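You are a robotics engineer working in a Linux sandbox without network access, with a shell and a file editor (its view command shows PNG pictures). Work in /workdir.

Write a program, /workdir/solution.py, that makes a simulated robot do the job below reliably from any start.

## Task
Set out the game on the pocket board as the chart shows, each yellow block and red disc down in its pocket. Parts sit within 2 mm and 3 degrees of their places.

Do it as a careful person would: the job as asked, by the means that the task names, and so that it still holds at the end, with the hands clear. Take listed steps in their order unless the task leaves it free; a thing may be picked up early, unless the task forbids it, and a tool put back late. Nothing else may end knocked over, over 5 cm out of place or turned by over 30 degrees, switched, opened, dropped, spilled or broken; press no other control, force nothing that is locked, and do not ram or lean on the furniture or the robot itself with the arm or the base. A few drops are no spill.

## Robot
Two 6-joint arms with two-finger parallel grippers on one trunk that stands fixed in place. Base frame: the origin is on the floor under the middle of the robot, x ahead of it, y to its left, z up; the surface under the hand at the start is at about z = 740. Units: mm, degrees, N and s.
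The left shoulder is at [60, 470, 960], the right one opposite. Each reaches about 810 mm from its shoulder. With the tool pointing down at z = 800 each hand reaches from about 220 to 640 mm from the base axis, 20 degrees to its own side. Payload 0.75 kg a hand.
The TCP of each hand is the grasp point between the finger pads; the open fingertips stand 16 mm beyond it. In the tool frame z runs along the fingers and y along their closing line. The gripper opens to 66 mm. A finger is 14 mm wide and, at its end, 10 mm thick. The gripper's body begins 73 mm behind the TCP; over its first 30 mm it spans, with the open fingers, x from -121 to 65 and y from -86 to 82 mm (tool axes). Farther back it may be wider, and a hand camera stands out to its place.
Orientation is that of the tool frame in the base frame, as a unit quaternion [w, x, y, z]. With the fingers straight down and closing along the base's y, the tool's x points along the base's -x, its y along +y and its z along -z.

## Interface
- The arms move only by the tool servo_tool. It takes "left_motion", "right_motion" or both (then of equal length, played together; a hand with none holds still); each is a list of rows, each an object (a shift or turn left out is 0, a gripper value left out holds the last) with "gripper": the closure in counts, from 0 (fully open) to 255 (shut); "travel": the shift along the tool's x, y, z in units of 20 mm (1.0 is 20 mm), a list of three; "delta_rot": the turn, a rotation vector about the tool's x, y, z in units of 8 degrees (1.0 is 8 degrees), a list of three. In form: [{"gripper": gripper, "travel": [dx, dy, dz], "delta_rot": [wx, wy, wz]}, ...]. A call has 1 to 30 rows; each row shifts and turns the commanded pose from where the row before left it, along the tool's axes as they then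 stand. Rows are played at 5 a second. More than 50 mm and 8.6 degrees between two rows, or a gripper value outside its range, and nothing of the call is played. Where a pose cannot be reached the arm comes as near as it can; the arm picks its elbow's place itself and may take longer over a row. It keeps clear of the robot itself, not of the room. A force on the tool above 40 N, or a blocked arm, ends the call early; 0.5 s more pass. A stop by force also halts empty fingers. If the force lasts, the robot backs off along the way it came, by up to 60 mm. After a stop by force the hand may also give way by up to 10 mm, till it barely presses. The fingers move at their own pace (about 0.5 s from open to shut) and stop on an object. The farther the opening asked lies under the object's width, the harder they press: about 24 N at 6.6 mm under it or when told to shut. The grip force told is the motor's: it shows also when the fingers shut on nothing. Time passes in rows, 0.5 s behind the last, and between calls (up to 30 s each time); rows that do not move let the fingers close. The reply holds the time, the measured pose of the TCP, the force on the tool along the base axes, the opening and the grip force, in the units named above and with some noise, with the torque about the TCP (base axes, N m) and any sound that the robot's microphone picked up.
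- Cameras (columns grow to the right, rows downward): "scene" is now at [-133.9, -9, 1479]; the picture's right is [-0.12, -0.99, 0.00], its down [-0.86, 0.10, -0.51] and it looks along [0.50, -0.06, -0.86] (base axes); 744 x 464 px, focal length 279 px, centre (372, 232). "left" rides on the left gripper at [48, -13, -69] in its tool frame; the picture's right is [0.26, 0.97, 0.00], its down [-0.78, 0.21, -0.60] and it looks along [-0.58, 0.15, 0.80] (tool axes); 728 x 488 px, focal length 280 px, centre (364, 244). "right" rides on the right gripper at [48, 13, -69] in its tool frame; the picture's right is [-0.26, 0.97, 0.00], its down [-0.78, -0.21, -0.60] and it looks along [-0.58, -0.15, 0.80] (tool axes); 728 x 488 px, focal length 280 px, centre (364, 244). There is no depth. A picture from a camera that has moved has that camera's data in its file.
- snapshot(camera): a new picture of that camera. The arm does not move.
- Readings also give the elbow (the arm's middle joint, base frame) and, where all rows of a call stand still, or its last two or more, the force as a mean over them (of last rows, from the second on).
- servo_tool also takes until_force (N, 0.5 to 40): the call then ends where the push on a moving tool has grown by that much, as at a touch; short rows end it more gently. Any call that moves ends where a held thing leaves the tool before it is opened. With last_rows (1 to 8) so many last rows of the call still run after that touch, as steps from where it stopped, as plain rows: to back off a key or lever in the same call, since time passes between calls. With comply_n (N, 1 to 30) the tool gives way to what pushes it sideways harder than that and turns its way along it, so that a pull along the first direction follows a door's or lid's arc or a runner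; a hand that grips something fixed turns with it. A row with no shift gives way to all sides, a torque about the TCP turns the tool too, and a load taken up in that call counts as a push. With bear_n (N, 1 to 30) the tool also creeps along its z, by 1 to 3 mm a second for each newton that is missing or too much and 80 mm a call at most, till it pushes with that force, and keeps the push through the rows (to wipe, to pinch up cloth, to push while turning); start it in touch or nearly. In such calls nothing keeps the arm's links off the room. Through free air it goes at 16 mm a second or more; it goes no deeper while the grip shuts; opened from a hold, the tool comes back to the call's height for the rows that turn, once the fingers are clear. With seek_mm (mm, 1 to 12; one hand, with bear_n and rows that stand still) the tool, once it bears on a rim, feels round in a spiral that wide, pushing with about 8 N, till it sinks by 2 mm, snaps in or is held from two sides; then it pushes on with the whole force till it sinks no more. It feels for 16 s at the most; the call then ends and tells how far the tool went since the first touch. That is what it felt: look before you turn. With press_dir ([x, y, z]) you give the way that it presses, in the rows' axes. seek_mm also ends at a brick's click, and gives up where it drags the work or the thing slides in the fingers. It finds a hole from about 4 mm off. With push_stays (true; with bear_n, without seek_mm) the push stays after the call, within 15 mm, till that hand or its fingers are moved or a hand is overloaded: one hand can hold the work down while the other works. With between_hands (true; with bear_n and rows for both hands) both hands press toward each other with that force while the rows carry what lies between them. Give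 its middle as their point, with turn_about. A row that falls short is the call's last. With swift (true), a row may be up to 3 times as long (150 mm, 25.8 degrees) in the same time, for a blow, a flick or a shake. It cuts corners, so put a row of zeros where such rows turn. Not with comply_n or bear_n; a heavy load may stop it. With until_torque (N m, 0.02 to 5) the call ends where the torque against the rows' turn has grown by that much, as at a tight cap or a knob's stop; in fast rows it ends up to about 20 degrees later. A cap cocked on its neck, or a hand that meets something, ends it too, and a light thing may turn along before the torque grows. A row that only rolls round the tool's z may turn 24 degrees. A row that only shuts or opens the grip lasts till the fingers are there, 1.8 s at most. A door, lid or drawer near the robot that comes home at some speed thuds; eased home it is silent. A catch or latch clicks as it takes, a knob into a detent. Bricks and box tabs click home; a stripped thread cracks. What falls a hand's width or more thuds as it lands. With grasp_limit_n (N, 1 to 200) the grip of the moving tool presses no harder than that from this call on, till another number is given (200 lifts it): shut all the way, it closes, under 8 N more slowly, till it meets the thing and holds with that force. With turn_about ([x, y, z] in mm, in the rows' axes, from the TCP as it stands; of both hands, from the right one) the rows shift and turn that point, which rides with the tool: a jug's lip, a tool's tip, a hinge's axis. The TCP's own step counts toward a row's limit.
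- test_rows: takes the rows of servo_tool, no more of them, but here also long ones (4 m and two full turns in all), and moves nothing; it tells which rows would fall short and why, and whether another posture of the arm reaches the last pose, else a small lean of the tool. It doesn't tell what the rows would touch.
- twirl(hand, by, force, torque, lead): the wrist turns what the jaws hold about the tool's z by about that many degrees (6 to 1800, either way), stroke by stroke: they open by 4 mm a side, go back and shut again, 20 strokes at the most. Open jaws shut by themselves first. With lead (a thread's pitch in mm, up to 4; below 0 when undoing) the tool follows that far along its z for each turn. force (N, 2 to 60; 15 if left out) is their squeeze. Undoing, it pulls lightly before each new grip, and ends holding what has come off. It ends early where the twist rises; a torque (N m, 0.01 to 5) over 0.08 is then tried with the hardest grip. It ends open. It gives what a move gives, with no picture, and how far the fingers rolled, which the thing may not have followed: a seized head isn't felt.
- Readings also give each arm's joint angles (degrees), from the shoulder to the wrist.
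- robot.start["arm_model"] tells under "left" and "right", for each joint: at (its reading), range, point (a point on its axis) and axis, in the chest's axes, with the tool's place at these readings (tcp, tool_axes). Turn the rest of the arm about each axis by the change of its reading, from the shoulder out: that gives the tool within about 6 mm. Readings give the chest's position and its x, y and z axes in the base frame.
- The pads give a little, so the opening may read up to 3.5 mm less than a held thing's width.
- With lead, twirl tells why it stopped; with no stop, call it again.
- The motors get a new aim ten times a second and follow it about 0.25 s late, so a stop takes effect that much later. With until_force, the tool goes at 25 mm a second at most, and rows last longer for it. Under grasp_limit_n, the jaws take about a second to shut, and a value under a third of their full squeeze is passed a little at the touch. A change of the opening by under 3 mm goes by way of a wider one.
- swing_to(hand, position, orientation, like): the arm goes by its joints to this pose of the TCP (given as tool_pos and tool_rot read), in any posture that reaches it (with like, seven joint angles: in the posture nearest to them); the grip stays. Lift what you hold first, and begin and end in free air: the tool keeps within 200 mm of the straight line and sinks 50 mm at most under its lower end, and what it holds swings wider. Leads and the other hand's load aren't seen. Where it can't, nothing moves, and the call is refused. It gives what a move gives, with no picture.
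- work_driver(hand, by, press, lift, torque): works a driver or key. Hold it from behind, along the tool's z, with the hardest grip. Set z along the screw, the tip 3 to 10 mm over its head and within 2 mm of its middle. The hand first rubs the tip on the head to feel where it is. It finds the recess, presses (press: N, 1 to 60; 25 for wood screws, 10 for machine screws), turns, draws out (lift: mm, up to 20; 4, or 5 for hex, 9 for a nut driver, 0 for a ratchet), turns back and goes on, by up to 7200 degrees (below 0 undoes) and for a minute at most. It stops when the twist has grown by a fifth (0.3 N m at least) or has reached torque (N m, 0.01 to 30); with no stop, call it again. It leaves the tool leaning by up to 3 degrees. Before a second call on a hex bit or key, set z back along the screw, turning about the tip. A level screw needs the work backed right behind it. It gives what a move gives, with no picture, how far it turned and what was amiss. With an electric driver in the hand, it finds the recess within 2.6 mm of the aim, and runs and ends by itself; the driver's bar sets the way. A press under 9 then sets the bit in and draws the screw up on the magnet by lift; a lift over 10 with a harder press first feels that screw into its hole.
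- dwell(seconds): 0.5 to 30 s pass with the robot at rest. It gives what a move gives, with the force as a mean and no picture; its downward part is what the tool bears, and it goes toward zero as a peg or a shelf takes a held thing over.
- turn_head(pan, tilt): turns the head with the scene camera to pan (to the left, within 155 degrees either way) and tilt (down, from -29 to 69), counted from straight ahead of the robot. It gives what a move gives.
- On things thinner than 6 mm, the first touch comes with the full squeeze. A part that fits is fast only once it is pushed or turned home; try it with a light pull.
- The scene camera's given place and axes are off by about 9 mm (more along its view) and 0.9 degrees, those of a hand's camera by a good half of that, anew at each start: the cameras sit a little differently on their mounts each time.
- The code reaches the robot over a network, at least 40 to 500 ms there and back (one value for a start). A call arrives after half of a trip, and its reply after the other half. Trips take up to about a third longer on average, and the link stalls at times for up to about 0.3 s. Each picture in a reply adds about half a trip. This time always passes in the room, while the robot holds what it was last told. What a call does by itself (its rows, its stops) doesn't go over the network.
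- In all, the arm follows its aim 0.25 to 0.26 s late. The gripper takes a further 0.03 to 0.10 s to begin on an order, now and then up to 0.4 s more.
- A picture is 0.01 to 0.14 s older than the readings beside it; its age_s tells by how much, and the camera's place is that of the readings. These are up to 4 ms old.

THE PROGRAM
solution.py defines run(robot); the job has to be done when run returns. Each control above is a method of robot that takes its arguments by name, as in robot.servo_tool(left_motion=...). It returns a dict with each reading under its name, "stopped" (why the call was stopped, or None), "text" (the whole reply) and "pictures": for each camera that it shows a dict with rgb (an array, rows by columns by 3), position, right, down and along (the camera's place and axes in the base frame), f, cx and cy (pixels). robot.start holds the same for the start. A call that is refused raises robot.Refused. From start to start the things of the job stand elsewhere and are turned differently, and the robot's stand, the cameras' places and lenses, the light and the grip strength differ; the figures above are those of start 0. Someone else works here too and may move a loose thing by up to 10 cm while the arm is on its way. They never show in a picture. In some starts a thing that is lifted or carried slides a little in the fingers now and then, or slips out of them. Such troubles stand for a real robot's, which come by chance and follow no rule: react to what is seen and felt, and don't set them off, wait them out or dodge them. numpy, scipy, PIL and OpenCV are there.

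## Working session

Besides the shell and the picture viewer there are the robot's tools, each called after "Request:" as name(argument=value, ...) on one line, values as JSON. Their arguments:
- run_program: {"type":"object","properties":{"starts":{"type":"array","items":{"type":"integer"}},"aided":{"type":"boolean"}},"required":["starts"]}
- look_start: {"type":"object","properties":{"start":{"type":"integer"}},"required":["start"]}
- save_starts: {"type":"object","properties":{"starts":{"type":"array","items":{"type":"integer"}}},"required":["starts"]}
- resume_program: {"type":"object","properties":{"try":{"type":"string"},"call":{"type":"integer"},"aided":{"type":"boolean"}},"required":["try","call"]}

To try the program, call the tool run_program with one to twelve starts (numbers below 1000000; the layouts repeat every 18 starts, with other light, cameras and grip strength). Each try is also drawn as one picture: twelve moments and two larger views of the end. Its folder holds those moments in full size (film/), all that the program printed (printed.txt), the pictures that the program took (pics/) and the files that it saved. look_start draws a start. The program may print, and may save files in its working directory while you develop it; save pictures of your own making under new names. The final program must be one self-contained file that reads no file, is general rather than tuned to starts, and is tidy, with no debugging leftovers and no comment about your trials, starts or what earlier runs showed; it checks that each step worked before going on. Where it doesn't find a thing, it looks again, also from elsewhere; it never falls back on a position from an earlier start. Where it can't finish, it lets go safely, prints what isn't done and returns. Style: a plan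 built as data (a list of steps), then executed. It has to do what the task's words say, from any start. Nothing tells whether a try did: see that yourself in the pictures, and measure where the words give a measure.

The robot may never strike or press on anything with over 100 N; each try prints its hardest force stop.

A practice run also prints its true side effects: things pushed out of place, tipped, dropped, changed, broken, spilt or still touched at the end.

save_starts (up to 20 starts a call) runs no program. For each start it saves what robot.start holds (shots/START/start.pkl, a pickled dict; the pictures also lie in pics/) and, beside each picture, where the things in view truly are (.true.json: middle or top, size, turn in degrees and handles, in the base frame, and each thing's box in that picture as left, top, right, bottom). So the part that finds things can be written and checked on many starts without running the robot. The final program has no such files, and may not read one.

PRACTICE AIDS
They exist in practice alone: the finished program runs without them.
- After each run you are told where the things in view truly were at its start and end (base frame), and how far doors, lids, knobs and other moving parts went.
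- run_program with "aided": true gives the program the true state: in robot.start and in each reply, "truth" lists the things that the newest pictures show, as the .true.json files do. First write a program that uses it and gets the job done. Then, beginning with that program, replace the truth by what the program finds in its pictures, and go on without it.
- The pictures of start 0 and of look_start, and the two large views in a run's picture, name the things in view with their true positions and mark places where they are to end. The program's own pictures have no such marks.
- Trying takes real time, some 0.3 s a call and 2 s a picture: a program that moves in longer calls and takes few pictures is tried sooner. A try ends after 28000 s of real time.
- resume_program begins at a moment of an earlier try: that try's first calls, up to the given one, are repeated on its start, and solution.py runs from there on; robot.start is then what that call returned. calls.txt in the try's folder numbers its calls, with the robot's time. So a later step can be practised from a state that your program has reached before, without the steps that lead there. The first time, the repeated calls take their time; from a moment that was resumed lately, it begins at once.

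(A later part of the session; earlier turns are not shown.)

```bash
cd /workdir; cat parts/g_*.py
```

```text
# ---------------------------------------------------------------- holds and room

# Styles of holding: lean and skew in degrees, and how many mm short of the piece's axis the pads stay.
PLAIN_STYLES = [(lean, 0, 0) for lean in (-20, -10, 0, 10, 20, 28, 35, 41, 47, 52)]
STYLES = {DISC: PLAIN_STYLES,
          BLOCK: PLAIN_STYLES + [(52, side * skew, short) for side in (-1, 1) for skew, short in ((8, 3), (14, 3), (14, 8))]}
PAD = np.array(list(product(np.linspace(-3, 11, 8), [0], np.linspace(-10, 16, 27))))
TRAVEL_HEIGHT = 88.0
PICK_PLAY, RELEASE_PLAY = 16.0, 8.0


def holds_of(kind):
    """Tool poses in a piece's frame, by heading and style, with the touching part of the pads on its axis."""
    holds = []
    for lean, skew, short in STYLES[kind]:
        leaning = hand_pose(0, np.radians(lean))
        pad = apply(leaning, PAD)
        lowest = pad[:, 2].min()
        tips = max(kind.tips, min(lean / 2 - 1, kind.height - 13))
        touching = pad[pad[:, 2] < lowest + min(kind.height - tips, 16)]
        holds.append(turn(2, np.radians(skew)) @ shift(-touching[:, 0].mean() - short, 0, tips - lowest) @ leaning)
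    return headings_of(kind)[:, None] @ np.array(holds)


def headings_of(kind):
    return turn(2, np.linspace(0, 2 * np.pi, len(kind.widths), endpoint=False))


HOLDS = {kind: holds_of(kind) for kind in KINDS}


def lifted(tools, height=TRAVEL_HEIGHT):
    out = tools.copy()
    out[..., 2, 3] = np.maximum(out[..., 2, 3], height)
    return out


def hover_of(tools):
    """Poses from which the camera sees what the fingers are about to take."""
    return lifted(tools @ shift(z=-60))


def openings_of(kind, play):
    return np.minimum(np.array(kind.widths) + play, FULL_OPENING)


def clearance(points, obstacles):
    """The least distance, up to 40 mm, from each set of points to the obstacles."""
    gaps = np.full(points.shape[:-1], 40.0)
    for solid, place in obstacles:
        local = apply(inv(place), points)
        near = ((local > solid.corners.min(0) - 40) & (local < solid.corners.max(0) + 40)).all(-1)
        gaps[near] = np.minimum(gaps[near], solid.distance(local[near]))
    return gaps.min(-1)


@dataclass
class Table:
    """What is known of the things on the table."""
    wanted: dict = field(default_factory=dict)
    fixtures: list = field(default_factory=list)
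    pieces: list = field(default_factory=list)

    def obstacles(self, but=None, board=True):
        hulls = [solid for piece in self.pieces if piece is not but for solid in piece.hull()]
        return self.fixtures + hulls + [(BOARD_SHAPE, np.eye(4))] * bool(board)

    def outlines(self, but=None):
        return [solid for piece in self.pieces if piece.known and piece is not but for solid in piece.solids()]

    def is_placed(self, piece):
        return any(kind is piece.kind and piece.sits_in(cell) for cell, kind in self.wanted.items())

    def open_cells(self):
        return [cell for cell, kind in self.wanted.items()
                if not any(piece.kind is kind and piece.sits_in(cell) for piece in self.pieces)]

    def lacking(self, kind):
        """How many pieces of this kind are still to be found."""
        return list(self.wanted.values()).count(kind) - sum(piece.known and piece.kind is kind for piece in self.pieces)

    def room(self, tools, opening, but=None):
        """Clearance of a gripper that moves above the things."""
        return clearance(np.concatenate(gripper_points(tools, opening), -2), self.obstacles(but))

    def rate(self, hand, tools, openings, piece, place):
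        """Costs of the tool poses that hold the piece at this place; infinite where there is no reach or no room."""
        margin = np.minimum(hand.margin(tools), np.minimum(hand.margin(lifted(tools)), hand.margin(hover_of(tools))))
        usable, costs = margin > 1, np.full(margin.shape, np.inf)
        fingers, body = gripper_points(tools[usable], np.broadcast_to(openings, margin.shape)[usable])
        obstacles = self.obstacles(piece, board=not over_board(place))
        floor = BOARD_TOP if over_board(place) else 0
        gaps = np.min([clearance(fingers, obstacles), clearance(body, obstacles) - 3, body[..., 2].min(-1) - floor], 0)
        leans = np.degrees(np.arcsin(tools[usable][:, 2, 0]))
        costs[usable] = (((leans + 8) / 15) ** 2 + np.maximum(40 / margin[usable] - 2.5, 0)
                         + np.where(gaps > 1.5, (np.maximum(11 - gaps, 0) / 2.5) ** 2, np.inf))
        return costs

    def grasps(self, hand, piece, place=None):
        """Tool poses by heading and style, and their costs, for taking the piece or for putting it at a place."""
        kind, play = piece.kind, PICK_PLAY if place is None else RELEASE_PLAY
        there = piece if place is None else Piece(kind, place)
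        height = there.middle[2] - kind.height / 2
        if over_board(there.pose):
            height = max(height, BOARD_TOP + 2 - kind.tips)
        tools = shift(*there.middle[:2], height) @ turn(2, yaw_of(there.pose)) @ HOLDS[kind]
        strain = abs(np.array(STYLES[kind]))[:, 1:].sum(1) * (5 if over_board(there.pose) else 0.25)
        return tools, strain + self.rate(hand, tools, openings_of(kind, play)[:, None], piece, there.pose)

    def style_costs(self, hand, piece, place=None):
        if place is not None and any(other.gap_to(place[:3, 3]) < 52 for other in self.pieces if other is not piece):
            return np.full(len(STYLES[piece.kind]), np.inf)
        return self.grasps(hand, piece, place)[1].min(0)

    def free_spots(self, piece, distance):
        """Clear places on the table beside the board, those of least distance(point) first."""
        points = np.array(list(product(range(-200, 241, 25), range(-225, 226, 25), [1.0])))
        points = points[clearance(points[:, None], self.obstacles(piece)) >= 40]
        spots = [shift(x, y) for x, y, _ in sorted(points, key=distance)]
        return [spot for spot in spots if all(other.gap_to(spot[:3, 3]) > 75 for other in self.pieces if other is not piece)]


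# ---------------------------------------------------------------- the plan

RELAY_COST = 25.0


def plan_relay(table, hands, piece, target):
    """Two carries by way of a free spot, for a piece that no hand can take straight to its target."""
    picks = [table.style_costs(hand, piece) for hand in hands]
    places = [table.style_costs(hand, piece, target) for hand in hands]
    spots = table.free_spots(piece, lambda point: max(norm(point - hand.shoulder)for hand in hands))[:24:2]
    best, carries = np.inf, []
    for spot, yaw in product(spots, np.radians([0, 45] if piece.kind is BLOCK else [0])):
        spot = spot @ turn(2, yaw)
        there = [table.style_costs(hand, piece, spot) for hand in hands]
        first, second = np.add(picks, there).min(1), np.add(there, places).min(1)
        if first.min() + second.min() < best:
            best, carries = first.min() + second.min(), [(hands[first.argmin()], spot), (hands[second.argmin()], target)]
    return best, carries


def plan_next(table, hands):
    """The next piece to be placed and its carries as (hand, place): discs before blocks, far cells before near."""
    loose = [piece for piece in table.pieces if piece.known and not table.is_placed(piece)]
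    cells = sorted(table.open_cells(), key=lambda cell: (KINDS.index(table.wanted[cell]), -cell[0]))
    targets = [seat_pose(table.wanted[cell], cell) for cell in cells]
    picks = [[table.style_costs(hand, piece) for hand in hands] for piece in loose]
    costs = np.full((len(cells), len(loose), len(hands)), np.inf)
    ranks = np.full(costs.shape[:2], 1e6)
    for (i, cell), (j, piece) in product(enumerate(cells), enumerate(loose)):
        if piece.kind is table.wanted[cell]:
            costs[i, j] = np.add(picks[j], [table.style_costs(hand, piece, targets[i]) for hand in hands]).min(1)
            ranks[i, j] = min(costs[i, j].min(), RELAY_COST + min(np.min(picks[j]), 100)) + piece.gap_to(targets[i][:3, 3]) / 200
    for i, j in zip(*linear_sum_assignment(ranks)):
        best, carries = costs[i, j].min(), [(hands[costs[i, j].argmin()], targets[i])]
        if best > RELAY_COST and loose[j].kind is table.wanted[cells[i]]:
            relay, two = plan_relay(table, hands, loose[j], targets[i])
            best, carries = (relay, two) if relay + RELAY_COST / 2 < best else (best, carries)
        if best < np.inf:
            note("next", loose[j].kind.colour, loose[j].pose[:2, 3], cells[i], "%.1f" % best, [(hand.side, place[:2, 3]) for hand, place in carries])  # DEV
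            return loose[j], carries
    return None, []


def plan_carries(table, hands):
    """The steps that fill the open cells, worked out on a copy of the table."""
    originals = {replace(piece): piece for piece in table.pieces}
    trial, steps = replace(table, pieces=list(originals)), []
    while True:
        piece, carries = plan_next(trial, hands)
        if piece is None:
            return steps
        for hand, place in carries:
            steps += [("pick", hand, originals[piece], place),
                      ("insert" if over_board(place) else "set_down", hand, place),
                      ("check", hand, originals[piece])]
            piece.pose = place
```

```bash
cd /workdir; cat parts/h_*.py
```

```text
# ---------------------------------------------------------------- the steps

HEAD_POSES = [(0, 50), (20, 50), (-20, 50), (0, 38), (0, 62)]
RUN_UP = np.radians([1.0, 0, 0, 1.5, 0, 1.5])


class Job:
    """The steps that a plan is made of. Each raises Trouble when it has not worked."""

    def __init__(self, robot):
        self.robot, self.table = robot, Table()
        self.hands = [Hand(robot, side) for side in ("left", "right")]
        self.scene_base = np.eye(4)

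    def execute(self, plan):
        for action, *arguments in plan:
            note("--", _Robot.calls, action, *[getattr(a, "side", None) or (a.kind.colour + str(a.pose[:2, 3]) if isinstance(a, Piece) else a[:2, 3] if np.ndim(a) == 2 else a) for a in arguments])  # DEV
            getattr(self, action)(*arguments)

    # -------- getting about

    def travel(self, hand, goal):
        """Takes the hand to a pose above the things, the other hand having made way."""
        for other in self.hands:
            if other is not hand and not other.parked:
                self.park(other)
        self.cross(hand, goal)
        hand.parked = False

    def cross(self, hand, goal):
        hand.local = np.eye(4)
        for height in TRAVEL_HEIGHT + np.array([0, 30, 60, 100, 140]):
            stops = [lifted(hand.tool(), height), lifted(goal, height), goal]
            if self.table.room(hand.tool(hand.line(*stops[:2], 15)), hand.opening, hand.load).min() > 20:
                break
        for stop in stops:
            if stop is goal or norm(stop[:3, 3] - hand.tool()[:3, 3]) > 5 and norm(stop - goal) > 0:
                hand.move(stop, step=25 if hand.load else 35)

    def park(self, hand):
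        if not hand.parked:
            self.cross(hand, hand.base @ shift(300, 400 * np.sign(hand.chain.shoulder[1]), 1050) @ hand_pose(0, 0))
            hand.parked = True

    def viewpoints(self, hand, point, distance, room=20):
        poses = hand.aimed_at(point, distance)
        return poses[(self.table.room(poses, FULL_OPENING) > room) & (poses[:, 2, 3] > 75)]

    def go_to_see(self, hand, point, distance, room=20):
        """Takes the hand to an upright pose that shows the point and is not far from how it stands."""
        poses = self.viewpoints(hand, point, distance, room)
        if not len(poses):
            raise Trouble(f"the {hand.side} hand cannot get a view of a place")
        joints = hand.joints(poses)
        costs = 30 * (1 + poses[:, 2, 2]) + abs(joints - hand.q)[:, 5] + np.maximum(20 - hand.chain.margin(joints), 0) / 5
        self.travel(hand, poses[costs.argmin()])

    # -------- looking

    def scene_view(self):
        picture = self.robot.snapshot(camera="scene")["pictures"]["scene"]
        keep("view", side="scene", pose=self.scene_base @ camera_pose(picture), f=picture["f"])  # DEV
        return View(picture, self.scene_base @ camera_pose(picture))

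    def find_board_and_chart(self):
        for pan, tilt in HEAD_POSES:
            self.robot.turn_head(pan=pan, tilt=tilt)
            self.scene_base = shift(-450, 0, -TABLE_HEIGHT)
            view = self.scene_view()
            score, rough = search_board(view, 340, 30)
            board = fit_board(view, rough, spread((5, 5, 0.01), (0.01, 0.01, 2)), (2, 1.5)).pose
            self.scene_base, view.pose = inv(board) @ self.scene_base, inv(board) @ view.pose
            chart = read_chart(view) if score > 0.6 else None
            note("scene", score, to_six(inv(self.scene_base)) / spread(1, 1), chart and ("".join(k.colour[0] for _, k in sorted(chart[0].items())), to_six(chart[1]) / spread(1, 1)))  # DEV
            if chart:
                self.table.wanted = chart[0]
                self.table.fixtures = [(CHART_SHAPE, chart[1]), (ROBOT_STAND, self.scene_base)]
                for hand in self.hands:
                    hand.base = self.scene_base
                return
        raise Trouble("the board and the chart were not found")

    def calibrate(self, hand):
        top = np.array([0, 0, BOARD_TOP])
        for distance in (260, 320, 220):
            self.go_to_see(hand, top, distance, room=39)
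            if hand.sight_board():
                break
        else:
            raise Trouble(f"the {hand.side} camera does not find the board")
        for _ in range(3):
            for pose in hand.most_varied(self.viewpoints(hand, top, 220, room=35), 6 - len(hand.sightings)):
                self.travel(hand, pose)
                hand.sight_board()
        if len(hand.sightings) < 4:
            raise Trouble(f"the {hand.side} camera does not see the board well enough")
        self.table.fixtures[1] = (ROBOT_STAND, hand.base)

    def add_patches(self, view):
        """Notes the patches of colour that may be pieces. Gives the known pieces that a patch bears out."""
        table, borne_out = self.table, []
        chart, place = table.fixtures[0]
        for kind in KINDS:
            for strength, point in spot_patches(view, kind):
                same = [piece for piece in table.pieces if piece.kind is kind and piece.gap_to(point) < 30]
                borne_out += same
                if not same and not chart.cuts(apply(inv(place), view.eye), apply(inv(place), point[None]), -8)[0]:
                    table.pieces.append(Piece(kind, shift(*point[:2]), promise=strength - norm(point) / 2000))
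        return borne_out

    def survey(self):
        """Looks the table over with the head camera; a piece that no longer shows has to be measured anew."""
        self.table.pieces = [piece for piece in self.table.pieces if piece.known]
        before = list(self.table.pieces)
        borne_out = self.add_patches(self.scene_view())
        for piece in before:
            piece.known = piece in borne_out
        note("survey", *["%s%s%.2f%s" % (p.kind.colour[0], p.pose[:2, 3].round(), p.promise, "K" * p.known) for p in self.table.pieces])  # DEV

    def sweep(self, hand, point):
        """Looks with a hand's camera for pieces that the head camera does not show."""
        if any(self.table.lacking(kind) > 0 for kind in KINDS) and len(self.viewpoints(hand, point, 280)):
            self.go_to_see(hand, point, 280)
            self.add_patches(hand.look())

    def measure(self, view, piece):
        """Brings what is known of a piece up to date. Tells whether it is there."""
        found = locate_piece(view, piece.kind, piece.middle, self.table.outlines(piece))
        if found:
            piece.pose, piece.known = found.pose, True
            self.table.pieces = [other for other in self.table.pieces
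                                 if other.known or other.kind is not piece.kind or other.gap_to(piece.middle) > 40]
        return bool(found)

    def inspect(self, piece):
        """Takes a close look at a patch of colour, and from another side if that shows no piece."""
        table = self.table
        hand = min(self.hands, key=lambda hand: norm(piece.middle - hand.shoulder))
        if piece.known or piece not in table.pieces or table.lacking(piece.kind) <= 0:
            return
        for distance in (170, 200):
            poses = self.viewpoints(hand, piece.middle, distance)
            if not len(poses):
                continue
            if distance == 170:
                self.go_to_see(hand, piece.middle, distance)
            else:
                self.travel(hand, poses[(poses[:, :3, 0] @ hand.tool()[:3, 0] + 3 * poses[:, 2, 2]).argmin()])
            view = hand.look_near_board(table.outlines())
            if self.measure(view, piece):
                for other in table.pieces:
                    if other in table.pieces and not other.known and view.shows_well(other.middle):
                        self.measure(view, other)
                return
        table.pieces.remove(piece)

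    # -------- handling

    def pick(self, hand, piece, place):
        table, kind = self.table, piece.kind
        onward = table.style_costs(hand, piece, place)

        def best_hold():
            tools, costs = table.grasps(hand, piece)
            costs = costs + onward + 0.3 * abs(hand.joints(tools) - hand.q)[..., 5]
            heading, style = np.unravel_index(costs.argmin(), costs.shape)
            if costs[heading, style] == np.inf:
                raise Trouble(f"there is no way to take a {kind.name}")
            note("hold", heading, STYLES[kind][style], "cost %.1f" % costs[heading, style])  # DEV
            return tools[heading, style], heading

        grasp, heading = best_hold()
        hand.set_opening(openings_of(kind, PICK_PLAY)[heading])
        self.travel(hand, hover_of(grasp))
        expected = piece.middle
        if not self.measure(hand.look(), piece) or piece.gap_to(expected) > 15:
            piece.known = False
            raise Trouble(f"a {kind.name} is not where it was")
        grasp, heading = best_hold()
        if abs(hand.opening - openings_of(kind, PICK_PLAY)[heading]) > 3:
            hand.set_opening(openings_of(kind, PICK_PLAY)[heading])
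        hand.move(lifted(grasp, TRAVEL_HEIGHT - 10), step=10)
        hand.move(shift(z=16) @ grasp, step=8, free=False)
        hand.move(grasp, step=4, free=False)
        miss = hand.tool()[:3, 3] - grasp[:3, 3]
        note("grasp miss", miss, hand.force)  # DEV
        if 1.2 < miss[2] < 5:
            hand.nudge([0, 0, -miss[2]])
            miss = hand.tool()[:3, 3] - grasp[:3, 3]
            note("grasp miss", miss, hand.force)  # DEV
        if miss[2] > 4 or norm(miss[:2]) > 6:
            piece.known = False
            raise Trouble(f"the fingers did not get down round a {kind.name}")
        hand.set_opening(0)
        note("width", hand.opening)  # DEV
        hand.grip, hand.grip_width = inv(hand.tool()) @ piece.pose, kind.widths[heading]
        hand.grip[1, 3] = 0
        if not hand.holds():
            piece.known = False
            hand.set_opening(openings_of(kind, PICK_PLAY)[heading])
            raise Trouble(f"the fingers did not close well on a {kind.name}")
        hand.load = piece
        hand.move(lifted(hand.tool()), step=10)
        hand.check_load()

    def carry(self, hand, place):
        """Brings the load over a place. Gives the pose that it is to have there."""
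        piece = hand.load
        places = place @ headings_of(piece.kind)
        tools = places @ inv(hand.grip)
        costs = self.table.rate(hand, tools, hand.grip_width + RELEASE_PLAY, piece, place)
        best = (costs + 0.3 * abs(hand.joints(tools) - hand.q)[:, 5]).argmin()
        if costs[best] == np.inf:
            raise Trouble(f"there is no way to put down a {piece.kind.name}")
        note("carry", "cost %.1f margin %.0f" % (costs[best], hand.margin(tools[best])))  # DEV
        self.travel(hand, lifted(tools[best]))
        hand.check_load()
        return places[best]

    def measure_grip(self, hand):
        """Sees the board and the load in one picture. The load can slide and swivel between the pads."""
        piece = hand.load
        piece.pose = hand.carried()
        view = hand.look_near_board(self.table.outlines())
        fit = settle_piece(view, piece.kind, hand.carried(), inv(hand.grip) @ shift(3, 0, 10), spread((3, 1, 2), (0.7, 3, 0.7)))
        note("in hand", fit.sought, fit.agreeing, to_six(inv(hand.carried()) @ fit.pose) / spread(1, 1))  # DEV
        if fit.share > 0.5:
            hand.grip = inv(hand.tool()) @ fit.pose
        return fit.share > 0.5

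    def insert(self, hand, place):
        """Lines the load up just over its pocket and lowers it; after a touch on the rim it starts afresh."""
        kind = hand.load.kind
        place = self.carry(hand, place)
        depth, bias, measured = kind.mouth - kind.seat, np.zeros(2), False

        def over(height):
            return shift(*bias, height) @ place @ inv(hand.grip)

        def miss():
            hand.check_load()
            return hand.carried()[:3, 3] - place[:3, 3]

        for attempt in range(24):
            if attempt:
                hand.move(shift(z=12) @ hand.tool(), step=4, free=False)
                hand.move(hand.tool(hand.joints(over(46)) + RUN_UP), step=10)
                hand.move(over(46), step=3)
            hand.move(over(20), step=8)
            measured = measured or self.measure_grip(hand)
            hand.move(over(depth + 2.5), step=2.5, free=False)
            off = miss()
            note("gate", attempt, off, hand.force, bias)  # DEV
            if abs(off[:2]).max() > kind.tolerance + 0.05 * attempt:
                bias = np.clip(bias - 0.4 * off[:2], -1.5, 1.5)
                continue
            hand.nudge([*-0.6 * off[:2], depth - 3.5 - off[2]])
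            note("lower", miss(), hand.force)  # DEV
            for _ in range(2):
                if miss()[2] > 1 and hand.force[2] < 5:
                    hand.nudge([0, 0, -2])
                    note("push", miss(), hand.force)  # DEV
            if miss()[2] < depth - 2.5:
                return self.let_go(hand)
            measured = False
        raise Trouble(f"a {kind.name} does not go into its pocket")

    def set_down(self, hand, place):
        place = self.carry(hand, place)
        hand.move(shift(z=16) @ place @ inv(hand.grip), step=8)
        hand.move(place @ inv(hand.grip), step=3, free=False)
        for _ in range(3):
            if hand.force[2] < 4 and hand.carried()[2, 3] > -3:
                hand.nudge([0, 0, -2])
        note("down", hand.carried()[:3, 3] - place[:3, 3], hand.force)  # DEV
        self.let_go(hand)

    def let_go(self, hand):
        hand.relax()
        hand.load.pose, hand.load = hand.carried(), None
        hand.set_opening(hand.opening + RELEASE_PLAY + 1)
        hand.move(shift(z=15) @ hand.tool(), step=3, free=False)
        hand.move(lifted(hand.tool()), step=10)

    def check(self, hand, piece):
        """Makes sure that the piece which the hand has just let go lies as it should."""
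        expected = piece.middle
        hand.set_opening(FULL_OPENING)
        hand.move(lifted(shift(*expected - hand.tool()[:3, 3]) @ hand.tool() @ shift(z=-80)), step=10)
        piece.known = self.measure(hand.look_near_board(self.table.outlines()), piece)
        if not piece.known or piece.gap_to(expected) > 15 or over_board(piece.pose) and not self.table.is_placed(piece):
            raise Trouble(f"a {piece.kind.name} does not lie as it should")

    def recover(self, hand):
        """Frees the hand after trouble: what it still holds is set down on a clear spot."""
        if hand.parked:
            return
        hand.relax()
        if hand.load and not hand.holds():
            self.table.pieces.remove(hand.load)
            hand.load = None
        hand.move(lifted(hand.tool()), step=8, free=False)
        if hand.load:
            piece, here = hand.load, hand.tool()[:3, 3]
            spots = self.table.free_spots(piece, lambda point: norm(point - here) + norm(point - hand.shoulder))[:40]
            costs = [self.table.rate(hand, spot @ headings_of(piece.kind) @ inv(hand.grip), hand.grip_width + RELEASE_PLAY, piece, spot).min()
                     for spot in spots]
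            self.set_down(hand, spots[np.argmin(costs)])
            piece.known = False

    def doubt(self):
        for piece in self.table.pieces:
            piece.known = False

    # -------- plans

    def plan_clearing(self):
        return [(action, hand) for action in ("recover", "park") for hand in self.hands]

    def plan_set_up(self):
        steps = [] if self.table.wanted else [("find_board_and_chart",)]
        return steps + [("survey",)] + [("calibrate", hand) for hand in self.hands if len(hand.sightings) < 4]

    def plan_inspection(self):
        """Close looks at the most promising patches, side by side, and then at the others."""
        patches = sorted((piece for piece in self.table.pieces if not piece.known), key=lambda piece: -piece.promise)
        likely = [piece for kind in KINDS for piece in [p for p in patches if p.kind is kind][:max(self.table.lacking(kind), 0)]]
        likely.sort(key=lambda piece: piece.middle[1])
        return [("inspect", piece) for piece in likely + [piece for piece in patches if piece not in likely]]

    def plan_sweep(self):
        return [("sweep", self.hands[y < 0], np.array([x, y, 0.0])) for x, y in
                ((-130, 200), (170, 200), (0, 1), (170, -200), (-130, -200))]


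def run(robot):
    job = Job(robot)
    for _ in range(25):
        try:
            job.execute(job.plan_clearing())
            job.execute(job.plan_set_up())
            job.execute(job.plan_inspection())
            job.execute(job.plan_sweep())
            job.execute(job.plan_inspection())
            plan = plan_carries(job.table, job.hands)
            if not plan:
                break
            job.execute(plan)
        except (Trouble, robot.Refused) as trouble:
            print(f"Looking again: {trouble}.")
            note("TROUBLE", _Robot.calls, trouble)  # DEV
    job.execute(job.plan_clearing())
    left = job.table.open_cells()
    print(f"Not done: {left}" if left or not job.table.wanted else "The game is set out.")
```

```bash
cd /workdir; cat dev/devlog.py dev/lib.py dev/w6.py dev/w4.py; ls runs/014_start0 | head; ls runs/014_start0/pics | wc -l
```

```text
# ---- development only
import pickle as _pickle, traceback as _tb
_LOG = []
MOVES = []
_TXT = open('notes.txt', 'w')
np.set_printoptions(suppress=True, precision=2, linewidth=220)


def note(*a):
    print(*a, file=_TXT, flush=True)


def keep(tag, **kw):
    _LOG.append(dict(tag=tag, call=_Robot.calls, **kw))


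class _Robot:
    calls = 0

    def __init__(self, robot):
        self._r = robot
        self.start = robot.start
        self.Refused = robot.Refused
        self.last = robot.start
        self.truth = robot.start.get('truth')
        keep('start', reply={k: v for k, v in robot.start.items() if k != 'pictures'})

    def __getattr__(self, name):
        def call(**kw):
            r = getattr(self._r, name)(**kw)
            _Robot.calls += 1
            if 'time_s' in r:
                self.last = r
            if r.get('pictures'):
                self.truth = r.get('truth')
            keep(name, kw={k: v for k, v in kw.items() if 'motion' not in k}, reply={k: v for k, v in r.items() if k != 'pictures' and (k != 'truth' or r.get('pictures')) and (k != 'text' or r.get('stopped') or 'sound' in r['text'] or 'hear' in r['text'])})
            if r.get('stopped'):
                note('STOP', _Robot.calls, r['text'][:400].replace(chr(10), ' | '))
            if r.get('pictures') and self.truth and kw.get('camera') == 'scene':
                note('truth', *['%s%s' % (t['name'][:1], (*map(int, t['centre']), int(t['yaw']), t['tilt'])) for t in self.truth if t['name'] in ('thick disc', 'glued block', 'game chart')])
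            return r
        return call


_inner = run


def run(robot):
    try:
        _inner(_Robot(robot))
    except Exception:
        note(_tb.format_exc())
        print(_tb.format_exc()[-600:])
    finally:
        _pickle.dump(MOVES, open('moves.pkl', 'wb'))
        _pickle.dump(_LOG, open('log.pkl', 'wb'))
import glob,pickle
exec(''.join(open(f).read() for f in sorted(glob.glob('/workdir/parts/[a-y]_*.py'))))
note=print
keep=lambda *a,**k:None
MOVES=[]
np.set_printoptions(suppress=True,precision=2,linewidth=200)
def draw(view,solids=(),points=None,gamma=.7,col=(0,255,0)):
    o=(255*(view.rgb/255.)**gamma).astype('u1').copy()
    for s in solids:
        cs,_=cv2.findContours(view.cover([s]),cv2.RETR_EXTERNAL,cv2.CHAIN_APPROX_NONE); cv2.drawContours(o,cs,-1,col,1)
    if points is not None:
        for u in view.project(points): cv2.circle(o,tuple(np.round(u).astype(int).tolist()),1,(0,0,255),-1)
    return o
def sheet(ims,cols,out='/tmp/o.png',scale=1):
    ims=list(ims); h=max(i.shape[0] for i in ims); w=max(i.shape[1] for i in ims)
    ims=[np.pad(i,((0,h-i.shape[0]),(0,w-i.shape[1]),(0,0))) for i in ims]
    while len(ims)%cols: ims.append(ims[0]*0)
    o=np.vstack([np.hstack(ims[i:i+cols]) for i in range(0,len(ims),cols)])
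    cv2.imwrite(out,cv2.resize(o,None,fx=scale,fy=scale,interpolation=cv2.INTER_AREA if scale<1 else cv2.INTER_CUBIC)[...,::-1])
import json,os
def load(run):
    """views of a run: list of dict(call,side,view(),truth,...)"""
    d=glob.glob(f'/workdir/runs/{run}*')[0]
    L=pickle.load(open(d+'/log.pkl','rb'))
    files=[f for f in sorted(glob.glob(d+'/pics/*.png'),key=lambda f:int(os.path.basename(f).split('_')[0])) if not os.path.basename(f).startswith('000')]
    out=[];k=0
    for i,e in enumerate(L):
        if e['tag']=='view':
            e=dict(e); e['file']=files[k]; k+=1; e['truth']=L[i-1]['reply'].get('truth'); assert e['side'] in e['file'],(e['file'],e['side'])
            out.append(e)
    return out
def view_of(e):
    rgb=cv2.imread(e['file'])[...,::-1].copy(); h,w=rgb.shape[:2]
    return View(dict(rgb=rgb,f=e['f'],cx=w/2,cy=h/2),e['pose'].copy(),fingers_at(e['tool'],e['opening']) if 'tool' in e else ())
def crop(v,piece,edges=True,size=110,z=3):
    c=np.round(v.project(piece.middle)).astype(int)
    o=(255*(v.rgb/255.)**.7).astype('u1'); y=np.repeat(np.clip(v.colours[piece.kind.colour]*2+30,0,255).astype('u1')[...,None],3,2)
    res=[]
    for im in (o,y):
        im=np.pad(im,((size,size),(size,size),(0,0)))[c[1]:c[1]+2*size,c[0]:c[0]+2*size]
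        im=cv2.resize(im,None,fx=z,fy=z,interpolation=cv2.INTER_CUBIC)
        m=piece_edges(piece.kind)(v,piece.pose)
        for u,f in zip(v.project(apply(piece.pose,m[0])),m[2]):
            cv2.circle(im,tuple(np.round((u-c+size+.5)*z).astype(int).tolist()),1,(0,255,0) if f.any() else (255,0,255),-1)
        res.append(im)
    return res
from lib import *
import lib; lib.note=lambda *a:None
V=load('014')
E=[e for e in V if e['side']!='scene' and e['opening']<17 and e['opening']>5 and 980<e['call']<1045]
ims=[]
for k,e in enumerate(E):
    v=view_of(e); b=fit_board(v,np.eye(4),spread(1.5,.4),(5,3,2,2),Piece(BLOCK,e['tool']@e['grip']).solids()); v.pose=inv(b.pose)@v.pose
    P=Piece(BLOCK,inv(b.pose)@e['tool']@e['grip'])
    f=settle_piece(v,BLOCK,P.pose,inv(e['grip'])@shift(3,0,10),spread((3,1,2),(.7,3,.7)))
    print(e['call'],[(np.array(t['centre'])-[327,-100,740],t['yaw'],t['tilt']) for t in e['truth'] if 'block' in t['name'] and t['centre'][2]>770],Piece(BLOCK,f.pose).middle,to_six(f.pose)/spread(1,1))
    if k in(0,3):
        ims+=crop(v,P,size=120,z=2)[:1]
        ims+=crop(v,Piece(BLOCK,f.pose),size=120,z=2)
sheet(ims,3)
from lib import *
import time,sys,lib
L=pickle.load(open('layouts.pkl','rb'))
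for s in map(int,sys.argv[1:]) if sys.argv[1:] else range(18):
    S=pickle.load(open(f'/workdir/shots/{s}/start.pkl','rb'))
    class R: start=S
    hands=[Hand(R,x) for x in ('left','right')]
    b=L[s]['board']; base=shift(-b[0],-b[1],-740)
    for h in hands: h.base=base
    T=Table({c:(DISC if k=='D' else BLOCK) for c,k in zip(CELLS,'BBDDDBBDB')},[(ROBOT_STAND,base)],[])
    for t in L[s]['things']:
        P=base@shift(*t['centre'][:2],740)
        if 'chart' in t['name']: T.fixtures.append((CHART_SHAPE,P@turn(2,np.radians(t['yaw']+90))@shift(0,45)))
        else: T.pieces.append(Piece(DISC if 'disc' in t['name'] else BLOCK,P@turn(2,np.radians(t['yaw'])),True))
    out=[]
    lib.note=lambda *a:out.append(a[1][0]+a[4]+''.join(x[0][0].upper() for x in a[5]))
    t0=time.time(); plan=plan_carries(T,hands)
    print(s,len(T.pieces),len(out),*out,'%.1fs'%(time.time()-t0))
    if sys.argv[1:]:
        done={st[2] for st in plan if st[0]=='pick'}
        for p in T.pieces:
            if p not in done:
                print(p.kind.name,p.pose[:2,3],np.degrees(yaw_of(p.pose)),'chart',T.fixtures[-1][1][:2,3],[q.pose[:2,3] for q in T.pieces if q.gap_to(p.middle)<150])
                for h in hands:
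                    tools,c=T.grasps(h,p); m=h.margin(tools)
                    print(h.side,norm((p.middle-h.shoulder)[:2]),m.max(0))
                    for i,j in zip(*np.where(m>-3)):
                        f,b=gripper_points(tools[i,j][None],np.array([openings_of(p.kind,16)[i]]))
                        print('  ',i,np.degrees(LEANS[j]).round(),'m %.0f %.0f %.0f'%(m[i,j],h.margin(lifted(tools[i,j])),h.margin(hover_of(tools[i,j]))),clearance(f,T.obstacles(p)),clearance(b,T.obstacles(p)),b[...,2].min().round(),c[i,j].round(1))
                    if h.side=='left':
                        for j in range(7,11): print(np.degrees(h.joints(tools[3,j])),np.degrees(h.joints(hover_of(tools[3,j]))),np.degrees(h.joints(lifted(tools[3,j]))),norm(tools[3,j][:3,3]-h.chain.hand*tools[3,j][:3,2]-h.shoulder))
                        c=h.chain; print(np.degrees(c.low),np.degrees(c.high),np.degrees(c.kink),c.upper,c.fore,c.hand,S['arm_model']['left']['range'])
calls.txt
film
film.png
log.pkl
moves.pkl
notes.txt
pics
printed.txt
solution.py
350
```

```bash
cd /workdir; grep -v -E '^-- [0-9]+ (inspect|sweep)' runs/014_start0/notes.txt | cut -c1-190 | sed -n 1,175p
```

```text
-- 0 recover left
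-- 2 recover right
-- 4 park left
-- 5 park right
-- 6 find_board_and_chart
truth g(458, -331, 759, -166, 0) t(388, -244, 746, 50, 0) g(381, 162, 759, 64, 0) g(487, -113, 759, 36, 0) t(230, -310, 746, 17, 0) t(477, 95, 746, -68, 0) t(301, 117, 746, 173, 0) g(309, -2
scene 0.940621 [ 354.26 -102.09  740.     -0.     -0.     -0.15] ('yyrrryyry', array([325.12,  24.18,   0.  ,   0.  ,   0.  ,   1.78]))
-- 8 survey
truth g(458, -331, 759, -166, 0) t(388, -244, 746, 50, 0) g(381, 162, 759, 64, 0) g(487, -113, 759, 36, 0) t(230, -310, 746, 17, 0) t(477, 95, 746, -68, 0) t(301, 117, 746, 173, 0) g(309, -2
survey r[ -87. -216.]0.14 r[-24. 216.]0.14 r[  75. -150.]0.14 r[165. 198.]0.10 r[237. 414.]-0.04 r[177. 402.]-0.07 r[228. 462.]-0.12 r[174. 447.]-0.10 y[ -12. -126.]0.16 y[ 57. 144.]0.15 y[ 
-- 9 calibrate left
sight left 0.86 470 470 [-37.18   7.75   1.5   -1.21   3.8    4.44]
sight left 0.91 486 486 [ 0.09 -1.81  1.65  0.06 -0.21  0.29]
sight left 0.91 436 436 [ 0.79 -0.15  2.3  -0.53 -0.13 -0.39]
sight left 0.91 527 527 [ 1.04  0.22 -0.66 -0.06  0.14  0.11]
sight left 0.91 531 531 [-0.17 -0.06 -0.28 -0.02  0.04  0.  ]
sight left 0.91 488 488 [ 0.04 -0.64  0.47 -0.03 -0.03 -0.12]
-- 24 calibrate right
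sight right 0.87 443 443 [-27.47  13.15  -2.88   2.66  -0.2   -0.89]
sight right 0.89 497 497 [-0.86 -4.36 -1.11 -1.71 -0.68 -0.57]
sight right 0.88 527 527 [-5.3  -0.03  1.65 -1.37  0.93  0.7 ]
sight right 0.85 469 469 [ 1.4  -0.32  0.16 -0.12 -0.11 -0.11]
sight right 0.86 505 505 [-0.04  0.15  0.11  0.03  0.03  0.04]
sight right 0.91 486 486 [ 0.06 -0.48 -0.39  0.   -0.12 -0.06]
board 177 177 [ 0.87 -0.19  0.63 -0.02 -0.02 -0.06]
locate yellow [ 130.38 -231.19   -3.33    0.03   -0.25   14.67] d 172 sought 223 share 0.79 fill 1.00
locate red [  61.   -143.74   -0.25    0.4     0.41    0.  ] d 212 sought 298 share 0.81 fill 1.00
board 57 57 [-0.18  0.19  0.36 -0.    0.    0.03]
locate red [ -96.32 -210.15    0.16    0.29    0.32   -0.  ] d 177 sought 292 share 0.89 fill 1.00
board 94 94 [-0.11  0.07 -0.05  0.03 -0.02 -0.  ]
locate yellow [ -17.88 -127.57   -1.86    0.08    0.     87.1 ] d 174 sought 248 share 0.82 fill 1.00
board 339 339 [ 0.17 -0.02 -0.22  0.05  0.09  0.01]
locate yellow [159.65 -13.87  -2.83   0.26  -0.25  35.92] d 173 sought 248 share 0.84 fill 1.00
board 191 191 [ 0.    0.53 -0.16  0.07  0.03  0.05]
locate yellow [ 69.64 142.19  -1.27  -0.22   0.1  163.2 ] d 178 sought 185 share 0.88 fill 1.00
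board 0 0 [0. 0. 0. 0. 0. 0.]
locate red [150.69 195.61  -0.41  -0.04  -0.43  -0.  ] d 168 sought 238 share 1.00 fill 1.00
board 87 87 [-0.01  0.41 -0.16 -0.08  0.1   0.04]
locate red [-26.17 216.68   0.42  -0.24  -0.56  -0.  ] d 167 sought 265 share 0.85 fill 1.00
board 33 33 [ 0.16  0.45 -0.41 -0.06  0.04  0.08]
locate yellow [ 54.15 262.43  -1.27   0.44  -0.09  63.87] d 174 sought 246 share 0.61 fill 0.98
next red [  61.   -143.74] (1, 0) 0.0 [('right', array([62.,  0.]))]
next red [ -96.32 -210.15] (0, -1) 1.1 [('right', array([  0., -62.]))]
next red [150.69 195.61] (0, 0) 2.0 [('left', array([0., 0.]))]
next red [-26.17 216.68] (-1, 1) 0.0 [('left', array([-62.,  62.]))]
next yellow [ 130.38 -231.19] (1, -1) 0.0 [('right', array([ 62., -62.]))]
next yellow [ 69.64 142.19] (1, 1) 1.3 [('left', array([62., 62.]))]
next yellow [ 54.15 262.43] (0, 1) 0.2 [('left', array([ 0., 62.]))]
next yellow [ -17.88 -127.57] (-1, -1) 0.0 [('right', array([-62., -62.]))]
next yellow [159.65 -13.87] (-1, 0) 0.0 [('right', array([-62.,   0.]))]
-- 58 pick right red[  61.   -143.74] [62.  0.]
hold 4 (10, 0, 0) cost 0.3
locate red [  61.35 -143.84   -0.3     0.19    0.15    0.  ] d 160 sought 289 share 0.92 fill 1.00
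hold 4 (10, 0, 0) cost 0.0
grasp miss [0.64 1.14 2.06] [-0.3  1.   2.1]
grasp miss [-0.29  0.74  0.07] [0.4 0.2 1.3]
width 48.1
-- 68 insert right [62.  0.]
carry cost 0.0 margin 32
board 178 178 [-0.04 -0.08 -0.39 -0.2  -0.15 -0.02]
in hand 239 223 [ 0.61  0.29 -0.08 -0.56  0.89 -0.05]
gate 0 [-0.38  0.14  6.19] [0.  1.7 1.4] [0. 0.]
lower [-0.82  0.99  0.27] [1.2 0.1 1.5]
-- 77 check right red[61.73  1.46]
board 313 313 [0.24 0.02 0.28 0.02 0.07 0.01]
locate red [61.7  -0.45  8.38 -0.16  1.27 -0.  ] d 157 sought 207 share 1.00 fill 0.98
-- 80 pick right red[ -96.32 -210.15] [  0. -62.]
hold 12 (10, 0, 0) cost 1.7
locate red [ -96.29 -209.78    0.45    0.1     0.66   -0.  ] d 162 sought 289 share 0.91 fill 1.00
hold 12 (10, 0, 0) cost 1.1
grasp miss [0.71 1.04 1.69] [ 0.9 -0.3  1.7]
grasp miss [ 0.05  0.62 -0.42] [-0.6 -0.2  1.3]
width 48.1
-- 89 insert right [  0. -62.]
carry cost 0.0 margin 31
board 304 304 [ 0.03  0.25 -0.3  -0.04 -0.1  -0.05]
in hand 238 212 [-2.88  0.69 -1.06 -0.31  0.66 -0.  ]
gate 0 [ 0.54 -0.8   6.66] [0.7 0.6 1.5] [0. 0.]
lower [0.42 0.01 2.09] [0.1 0.4 4.9]
push [0.32 0.19 1.4 ] [-1.1 -1.2  7.8]
-- 99 check right red[  0.23 -61.8 ]
board 457 457 [ 0.22 -0.09  0.39 -0.02 -0.02  0.02]
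locate red [  0.01 -62.22   8.8   -0.66   1.2   -0.  ] d 160 sought 207 share 0.96 fill 0.99
-- 102 pick left red[150.69 195.61] [0. 0.]
hold 22 (20, 0, 0) cost 2.0
locate red [150.61 195.28  -1.03  -0.31  -0.48  -0.  ] d 158 sought 292 share 0.90 fill 1.00
hold 22 (20, 0, 0) cost 2.0
grasp miss [-0.25 -1.66  1.32] [ 0.3 -0.2  0. ]
grasp miss [-0.04 -1.52  0.51] [-1.2  0.3  1.2]
width 48.1
-- 112 insert left [0. 0.]
carry cost 2.5 margin 12
board 300 300 [-0.08 -0.37 -0.06 -0.05  0.09  0.02]
in hand 247 191 [ 0.08 -0.6   0.26  0.65  1.34  0.01]
gate 0 [3.29 1.18 6.42] [-1.2  2.9  0.9] [0. 0.]
gate 1 [-0.24  0.17  5.84] [-2.1  3.2  1.3] [-1.32 -0.47]
lower [-0.61  0.98  0.23] [-2.   5.7  2.8]
-- 126 check left red[-0.53  0.88]
board 420 420 [0.15 0.1  0.01 0.03 0.05 0.  ]
locate red [-1.42  0.4   9.61 -0.61  0.81  0.  ] d 154 sought 209 share 0.97 fill 0.97
-- 129 pick left red[-26.17 216.68] [-62.  62.]
hold 22 (10, 0, 0) cost 0.1
locate red [-26.09 217.01  -0.7   -0.34  -0.44   0.  ] d 155 sought 289 share 0.96 fill 1.00
hold 22 (10, 0, 0) cost 0.0
grasp miss [ 2.06 -1.29  1.63] [ 0.  -0.3  1.7]
grasp miss [ 1.88 -0.94  0.32] [ 0.  -1.   1.2]
width 48.1
-- 138 insert left [-62.  62.]
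carry cost 0.1 margin 20
board 231 231 [-0.63 -0.1  -0.29 -0.06  0.16 -0.04]
in hand 251 219 [-0.54 -0.49 -0.11 -0.32  0.33  0.12]
gate 0 [ 0.62 -0.02  7.46] [-0.3 -0.9  0.4] [0. 0.]
lower [ 1.27 -0.61  3.43] [0.5 1.1 5.7]
board 235 235 [ 0.01 -0.19  0.02  0.    0.02 -0.02]
in hand 252 223 [ 0.15 -0.07  0.03 -0.41 -0.87  0.1 ]
gate 1 [2.66 0.68 5.67] [-2.9  5.2  0.9] [0. 0.]
gate 2 [-1.41 -0.47  6.31] [ 1.3 -1.1  1.4] [-1.06 -0.27]
gate 3 [-0.43 -1.23  8.22] [ 0.6 -0.6  1.6] [-0.5  -0.08]
lower [-0.22 -1.95  3.38] [ 1.3 -0.9  5.8]
board 238 238 [ 0.14  0.1   0.02 -0.03 -0.03  0.02]
in hand 250 229 [ 0.17 -0.12  0.03 -0.77 -1.15 -0.03]
gate 4 [0.34 0.63 6.21] [-1.3  1.8  1. ] [-0.5  -0.08]
lower [0.45 1.79 1.11] [0.2 1.6 1. ]
push [ 0.35  1.26 -0.04] [-0.4  2.4  4.2]
-- 172 check left red[-61.33  62.77]
board 414 414 [-0.08 -0.02  0.35 -0.   -0.05  0.06]
locate red [-61.47  62.2   10.46  -0.19   0.58  -0.  ] d 153 sought 210 share 0.89 fill 1.00
-- 175 pick right yellow[ 130.38 -231.19] [ 62. -62.]
hold 0 (10, 0, 0) cost 0.1
locate yellow [ 131.9  -231.15   -1.23    0.23   -0.12   14.98] d 149 sought 256 share 0.88 fill 1.00
hold 0 (10, 0, 0) cost 0.0
grasp miss [0.75 1.64 1.62] [ 1.  -0.5  1.2]
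grasp miss [ 0.17  1.06 -0.21] [-0.3  0.2  1.5]
width 15.0
-- 185 insert right [ 62. -62.]
carry cost 0.0 margin 31
board 138 138 [ 0.23 -0.21 -0.6   0.01 -0.15 -0.05]
in hand 124 89 [  1.28  -0.39   0.14  -0.49 -22.76   0.42]
gate 0 [-0.6   0.88  7.91] [-2.7 -2.6  0.7] [0. 0.]
gate 1 [-1.37 -0.18  6.25] [-1.7 -0.8  0.7] [ 0.24 -0.35]
gate 2 [0.66 0.2  8.25] [ 0.4 -0.2  1.1] [ 0.79 -0.28]
lower [0.36 0.03 3.64] [-1.  -1.8  7.3]
board 155 155 [-0.08  0.25  0.16  0.06  0.04 -0.  ]
in hand 125 98 [-0.12  0.07 -0.2   0.31  0.   -0.25]
gate 3 [ 1.12 -0.74  7.8 ] [0.5 1.  1. ] [ 0.79 -0.28]
gate 4 [-0.14 -0.04  6.98] [ 0.8 -0.4  1.6] [0.34 0.02]
lower [0.02 0.1  3.54] [-0.9 -1.4  6. ]
board 144 144 [-0.22 -0.05  0.06 -0.01  0.06 -0.01]
in hand 125 98 [-0.    0.09 -0.06  0.05 -0.03 -0.07]
gate 5 [0.35 0.1  7.98] [-0.7  0.5  1.3] [0.34 0.02]
lower [0.48 0.13 3.47] [-1.2 -0.6  5.2]
board 147 147 [ 0.22 -0.14 -0.19  0.04 -0.03  0.01]
in hand 125 96 [ 0.   -0.07 -0.42  0.11  0.02 -0.06]
gate 6 [-0.39 -0.69  7.84] [-1.3 -0.6  1.4] [0.34 0.02]
lower [-0.93 -0.46  3.26] [-3.  -2.   4.7]
push [-0.64 -0.15  3.  ] [-3.  -2.7 10.4]
board 149 149 [-0.04  0.08 -0.32 -0.   -0.   -0.01]
in hand 184 152 [-0.01  0.07  0.07  0.14 -0.04 -0.02]
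gate 7 [0.18 0.81 9.06] [ 0.2 -0.6  1.4] [0.34 0.02]
lower [-0.36  0.61  3.73] [-0.8 -0.9  8.8]
board 149 149 [-0.01 -0.02  0.37 -0.03 -0.01  0.01]
in hand 184 155 [-0.01  0.02 -0.    0.02  0.01 -0.02]
gate 8 [1.56 0.85 8.71] [0.8 0.3 0.9] [0.34 0.02]
gate 9 [-0.15  1.85  8.47] [0.2 0.7 1.1] [-0.28 -0.32]
gate 10 [2.28 0.63 9.04] [-1.5 -1.3  0.7] [-0.22 -1.06]
gate 11 [0.29 0.59 9.61] [0.6 1.1 1.1] [-1.13 -1.32]
lower [-1.31 -0.25  3.07] [-0.9 -1.8  9.9]
board 146 146 [ 0.07  0.08 -0.25  0.02 -0.03 -0.  ]
in hand 184 155 [ 0.03  0.05  0.11 -0.   -0.05 -0.04]
gate 12 [-0.41 -0.47  8.41] [0.4 0.1 1.2] [-1.13 -1.32]
lower [-0.19 -0.32  3.31] [-0.5 -0.7  6. ]
board 143 143 [-0.02  0.08  0.03  0.02  0.03  0.01]
in hand 125 97 [-0.02 -0.02 -0.05  0.05  0.09  0.02]
gate 13 [-1.24 -0.35  9.04] [1.6 1.  1.4] [-1.13 -1.32]
lower [-1.95 -0.6   3.43] [-1.8 -1.3  5.9]
```

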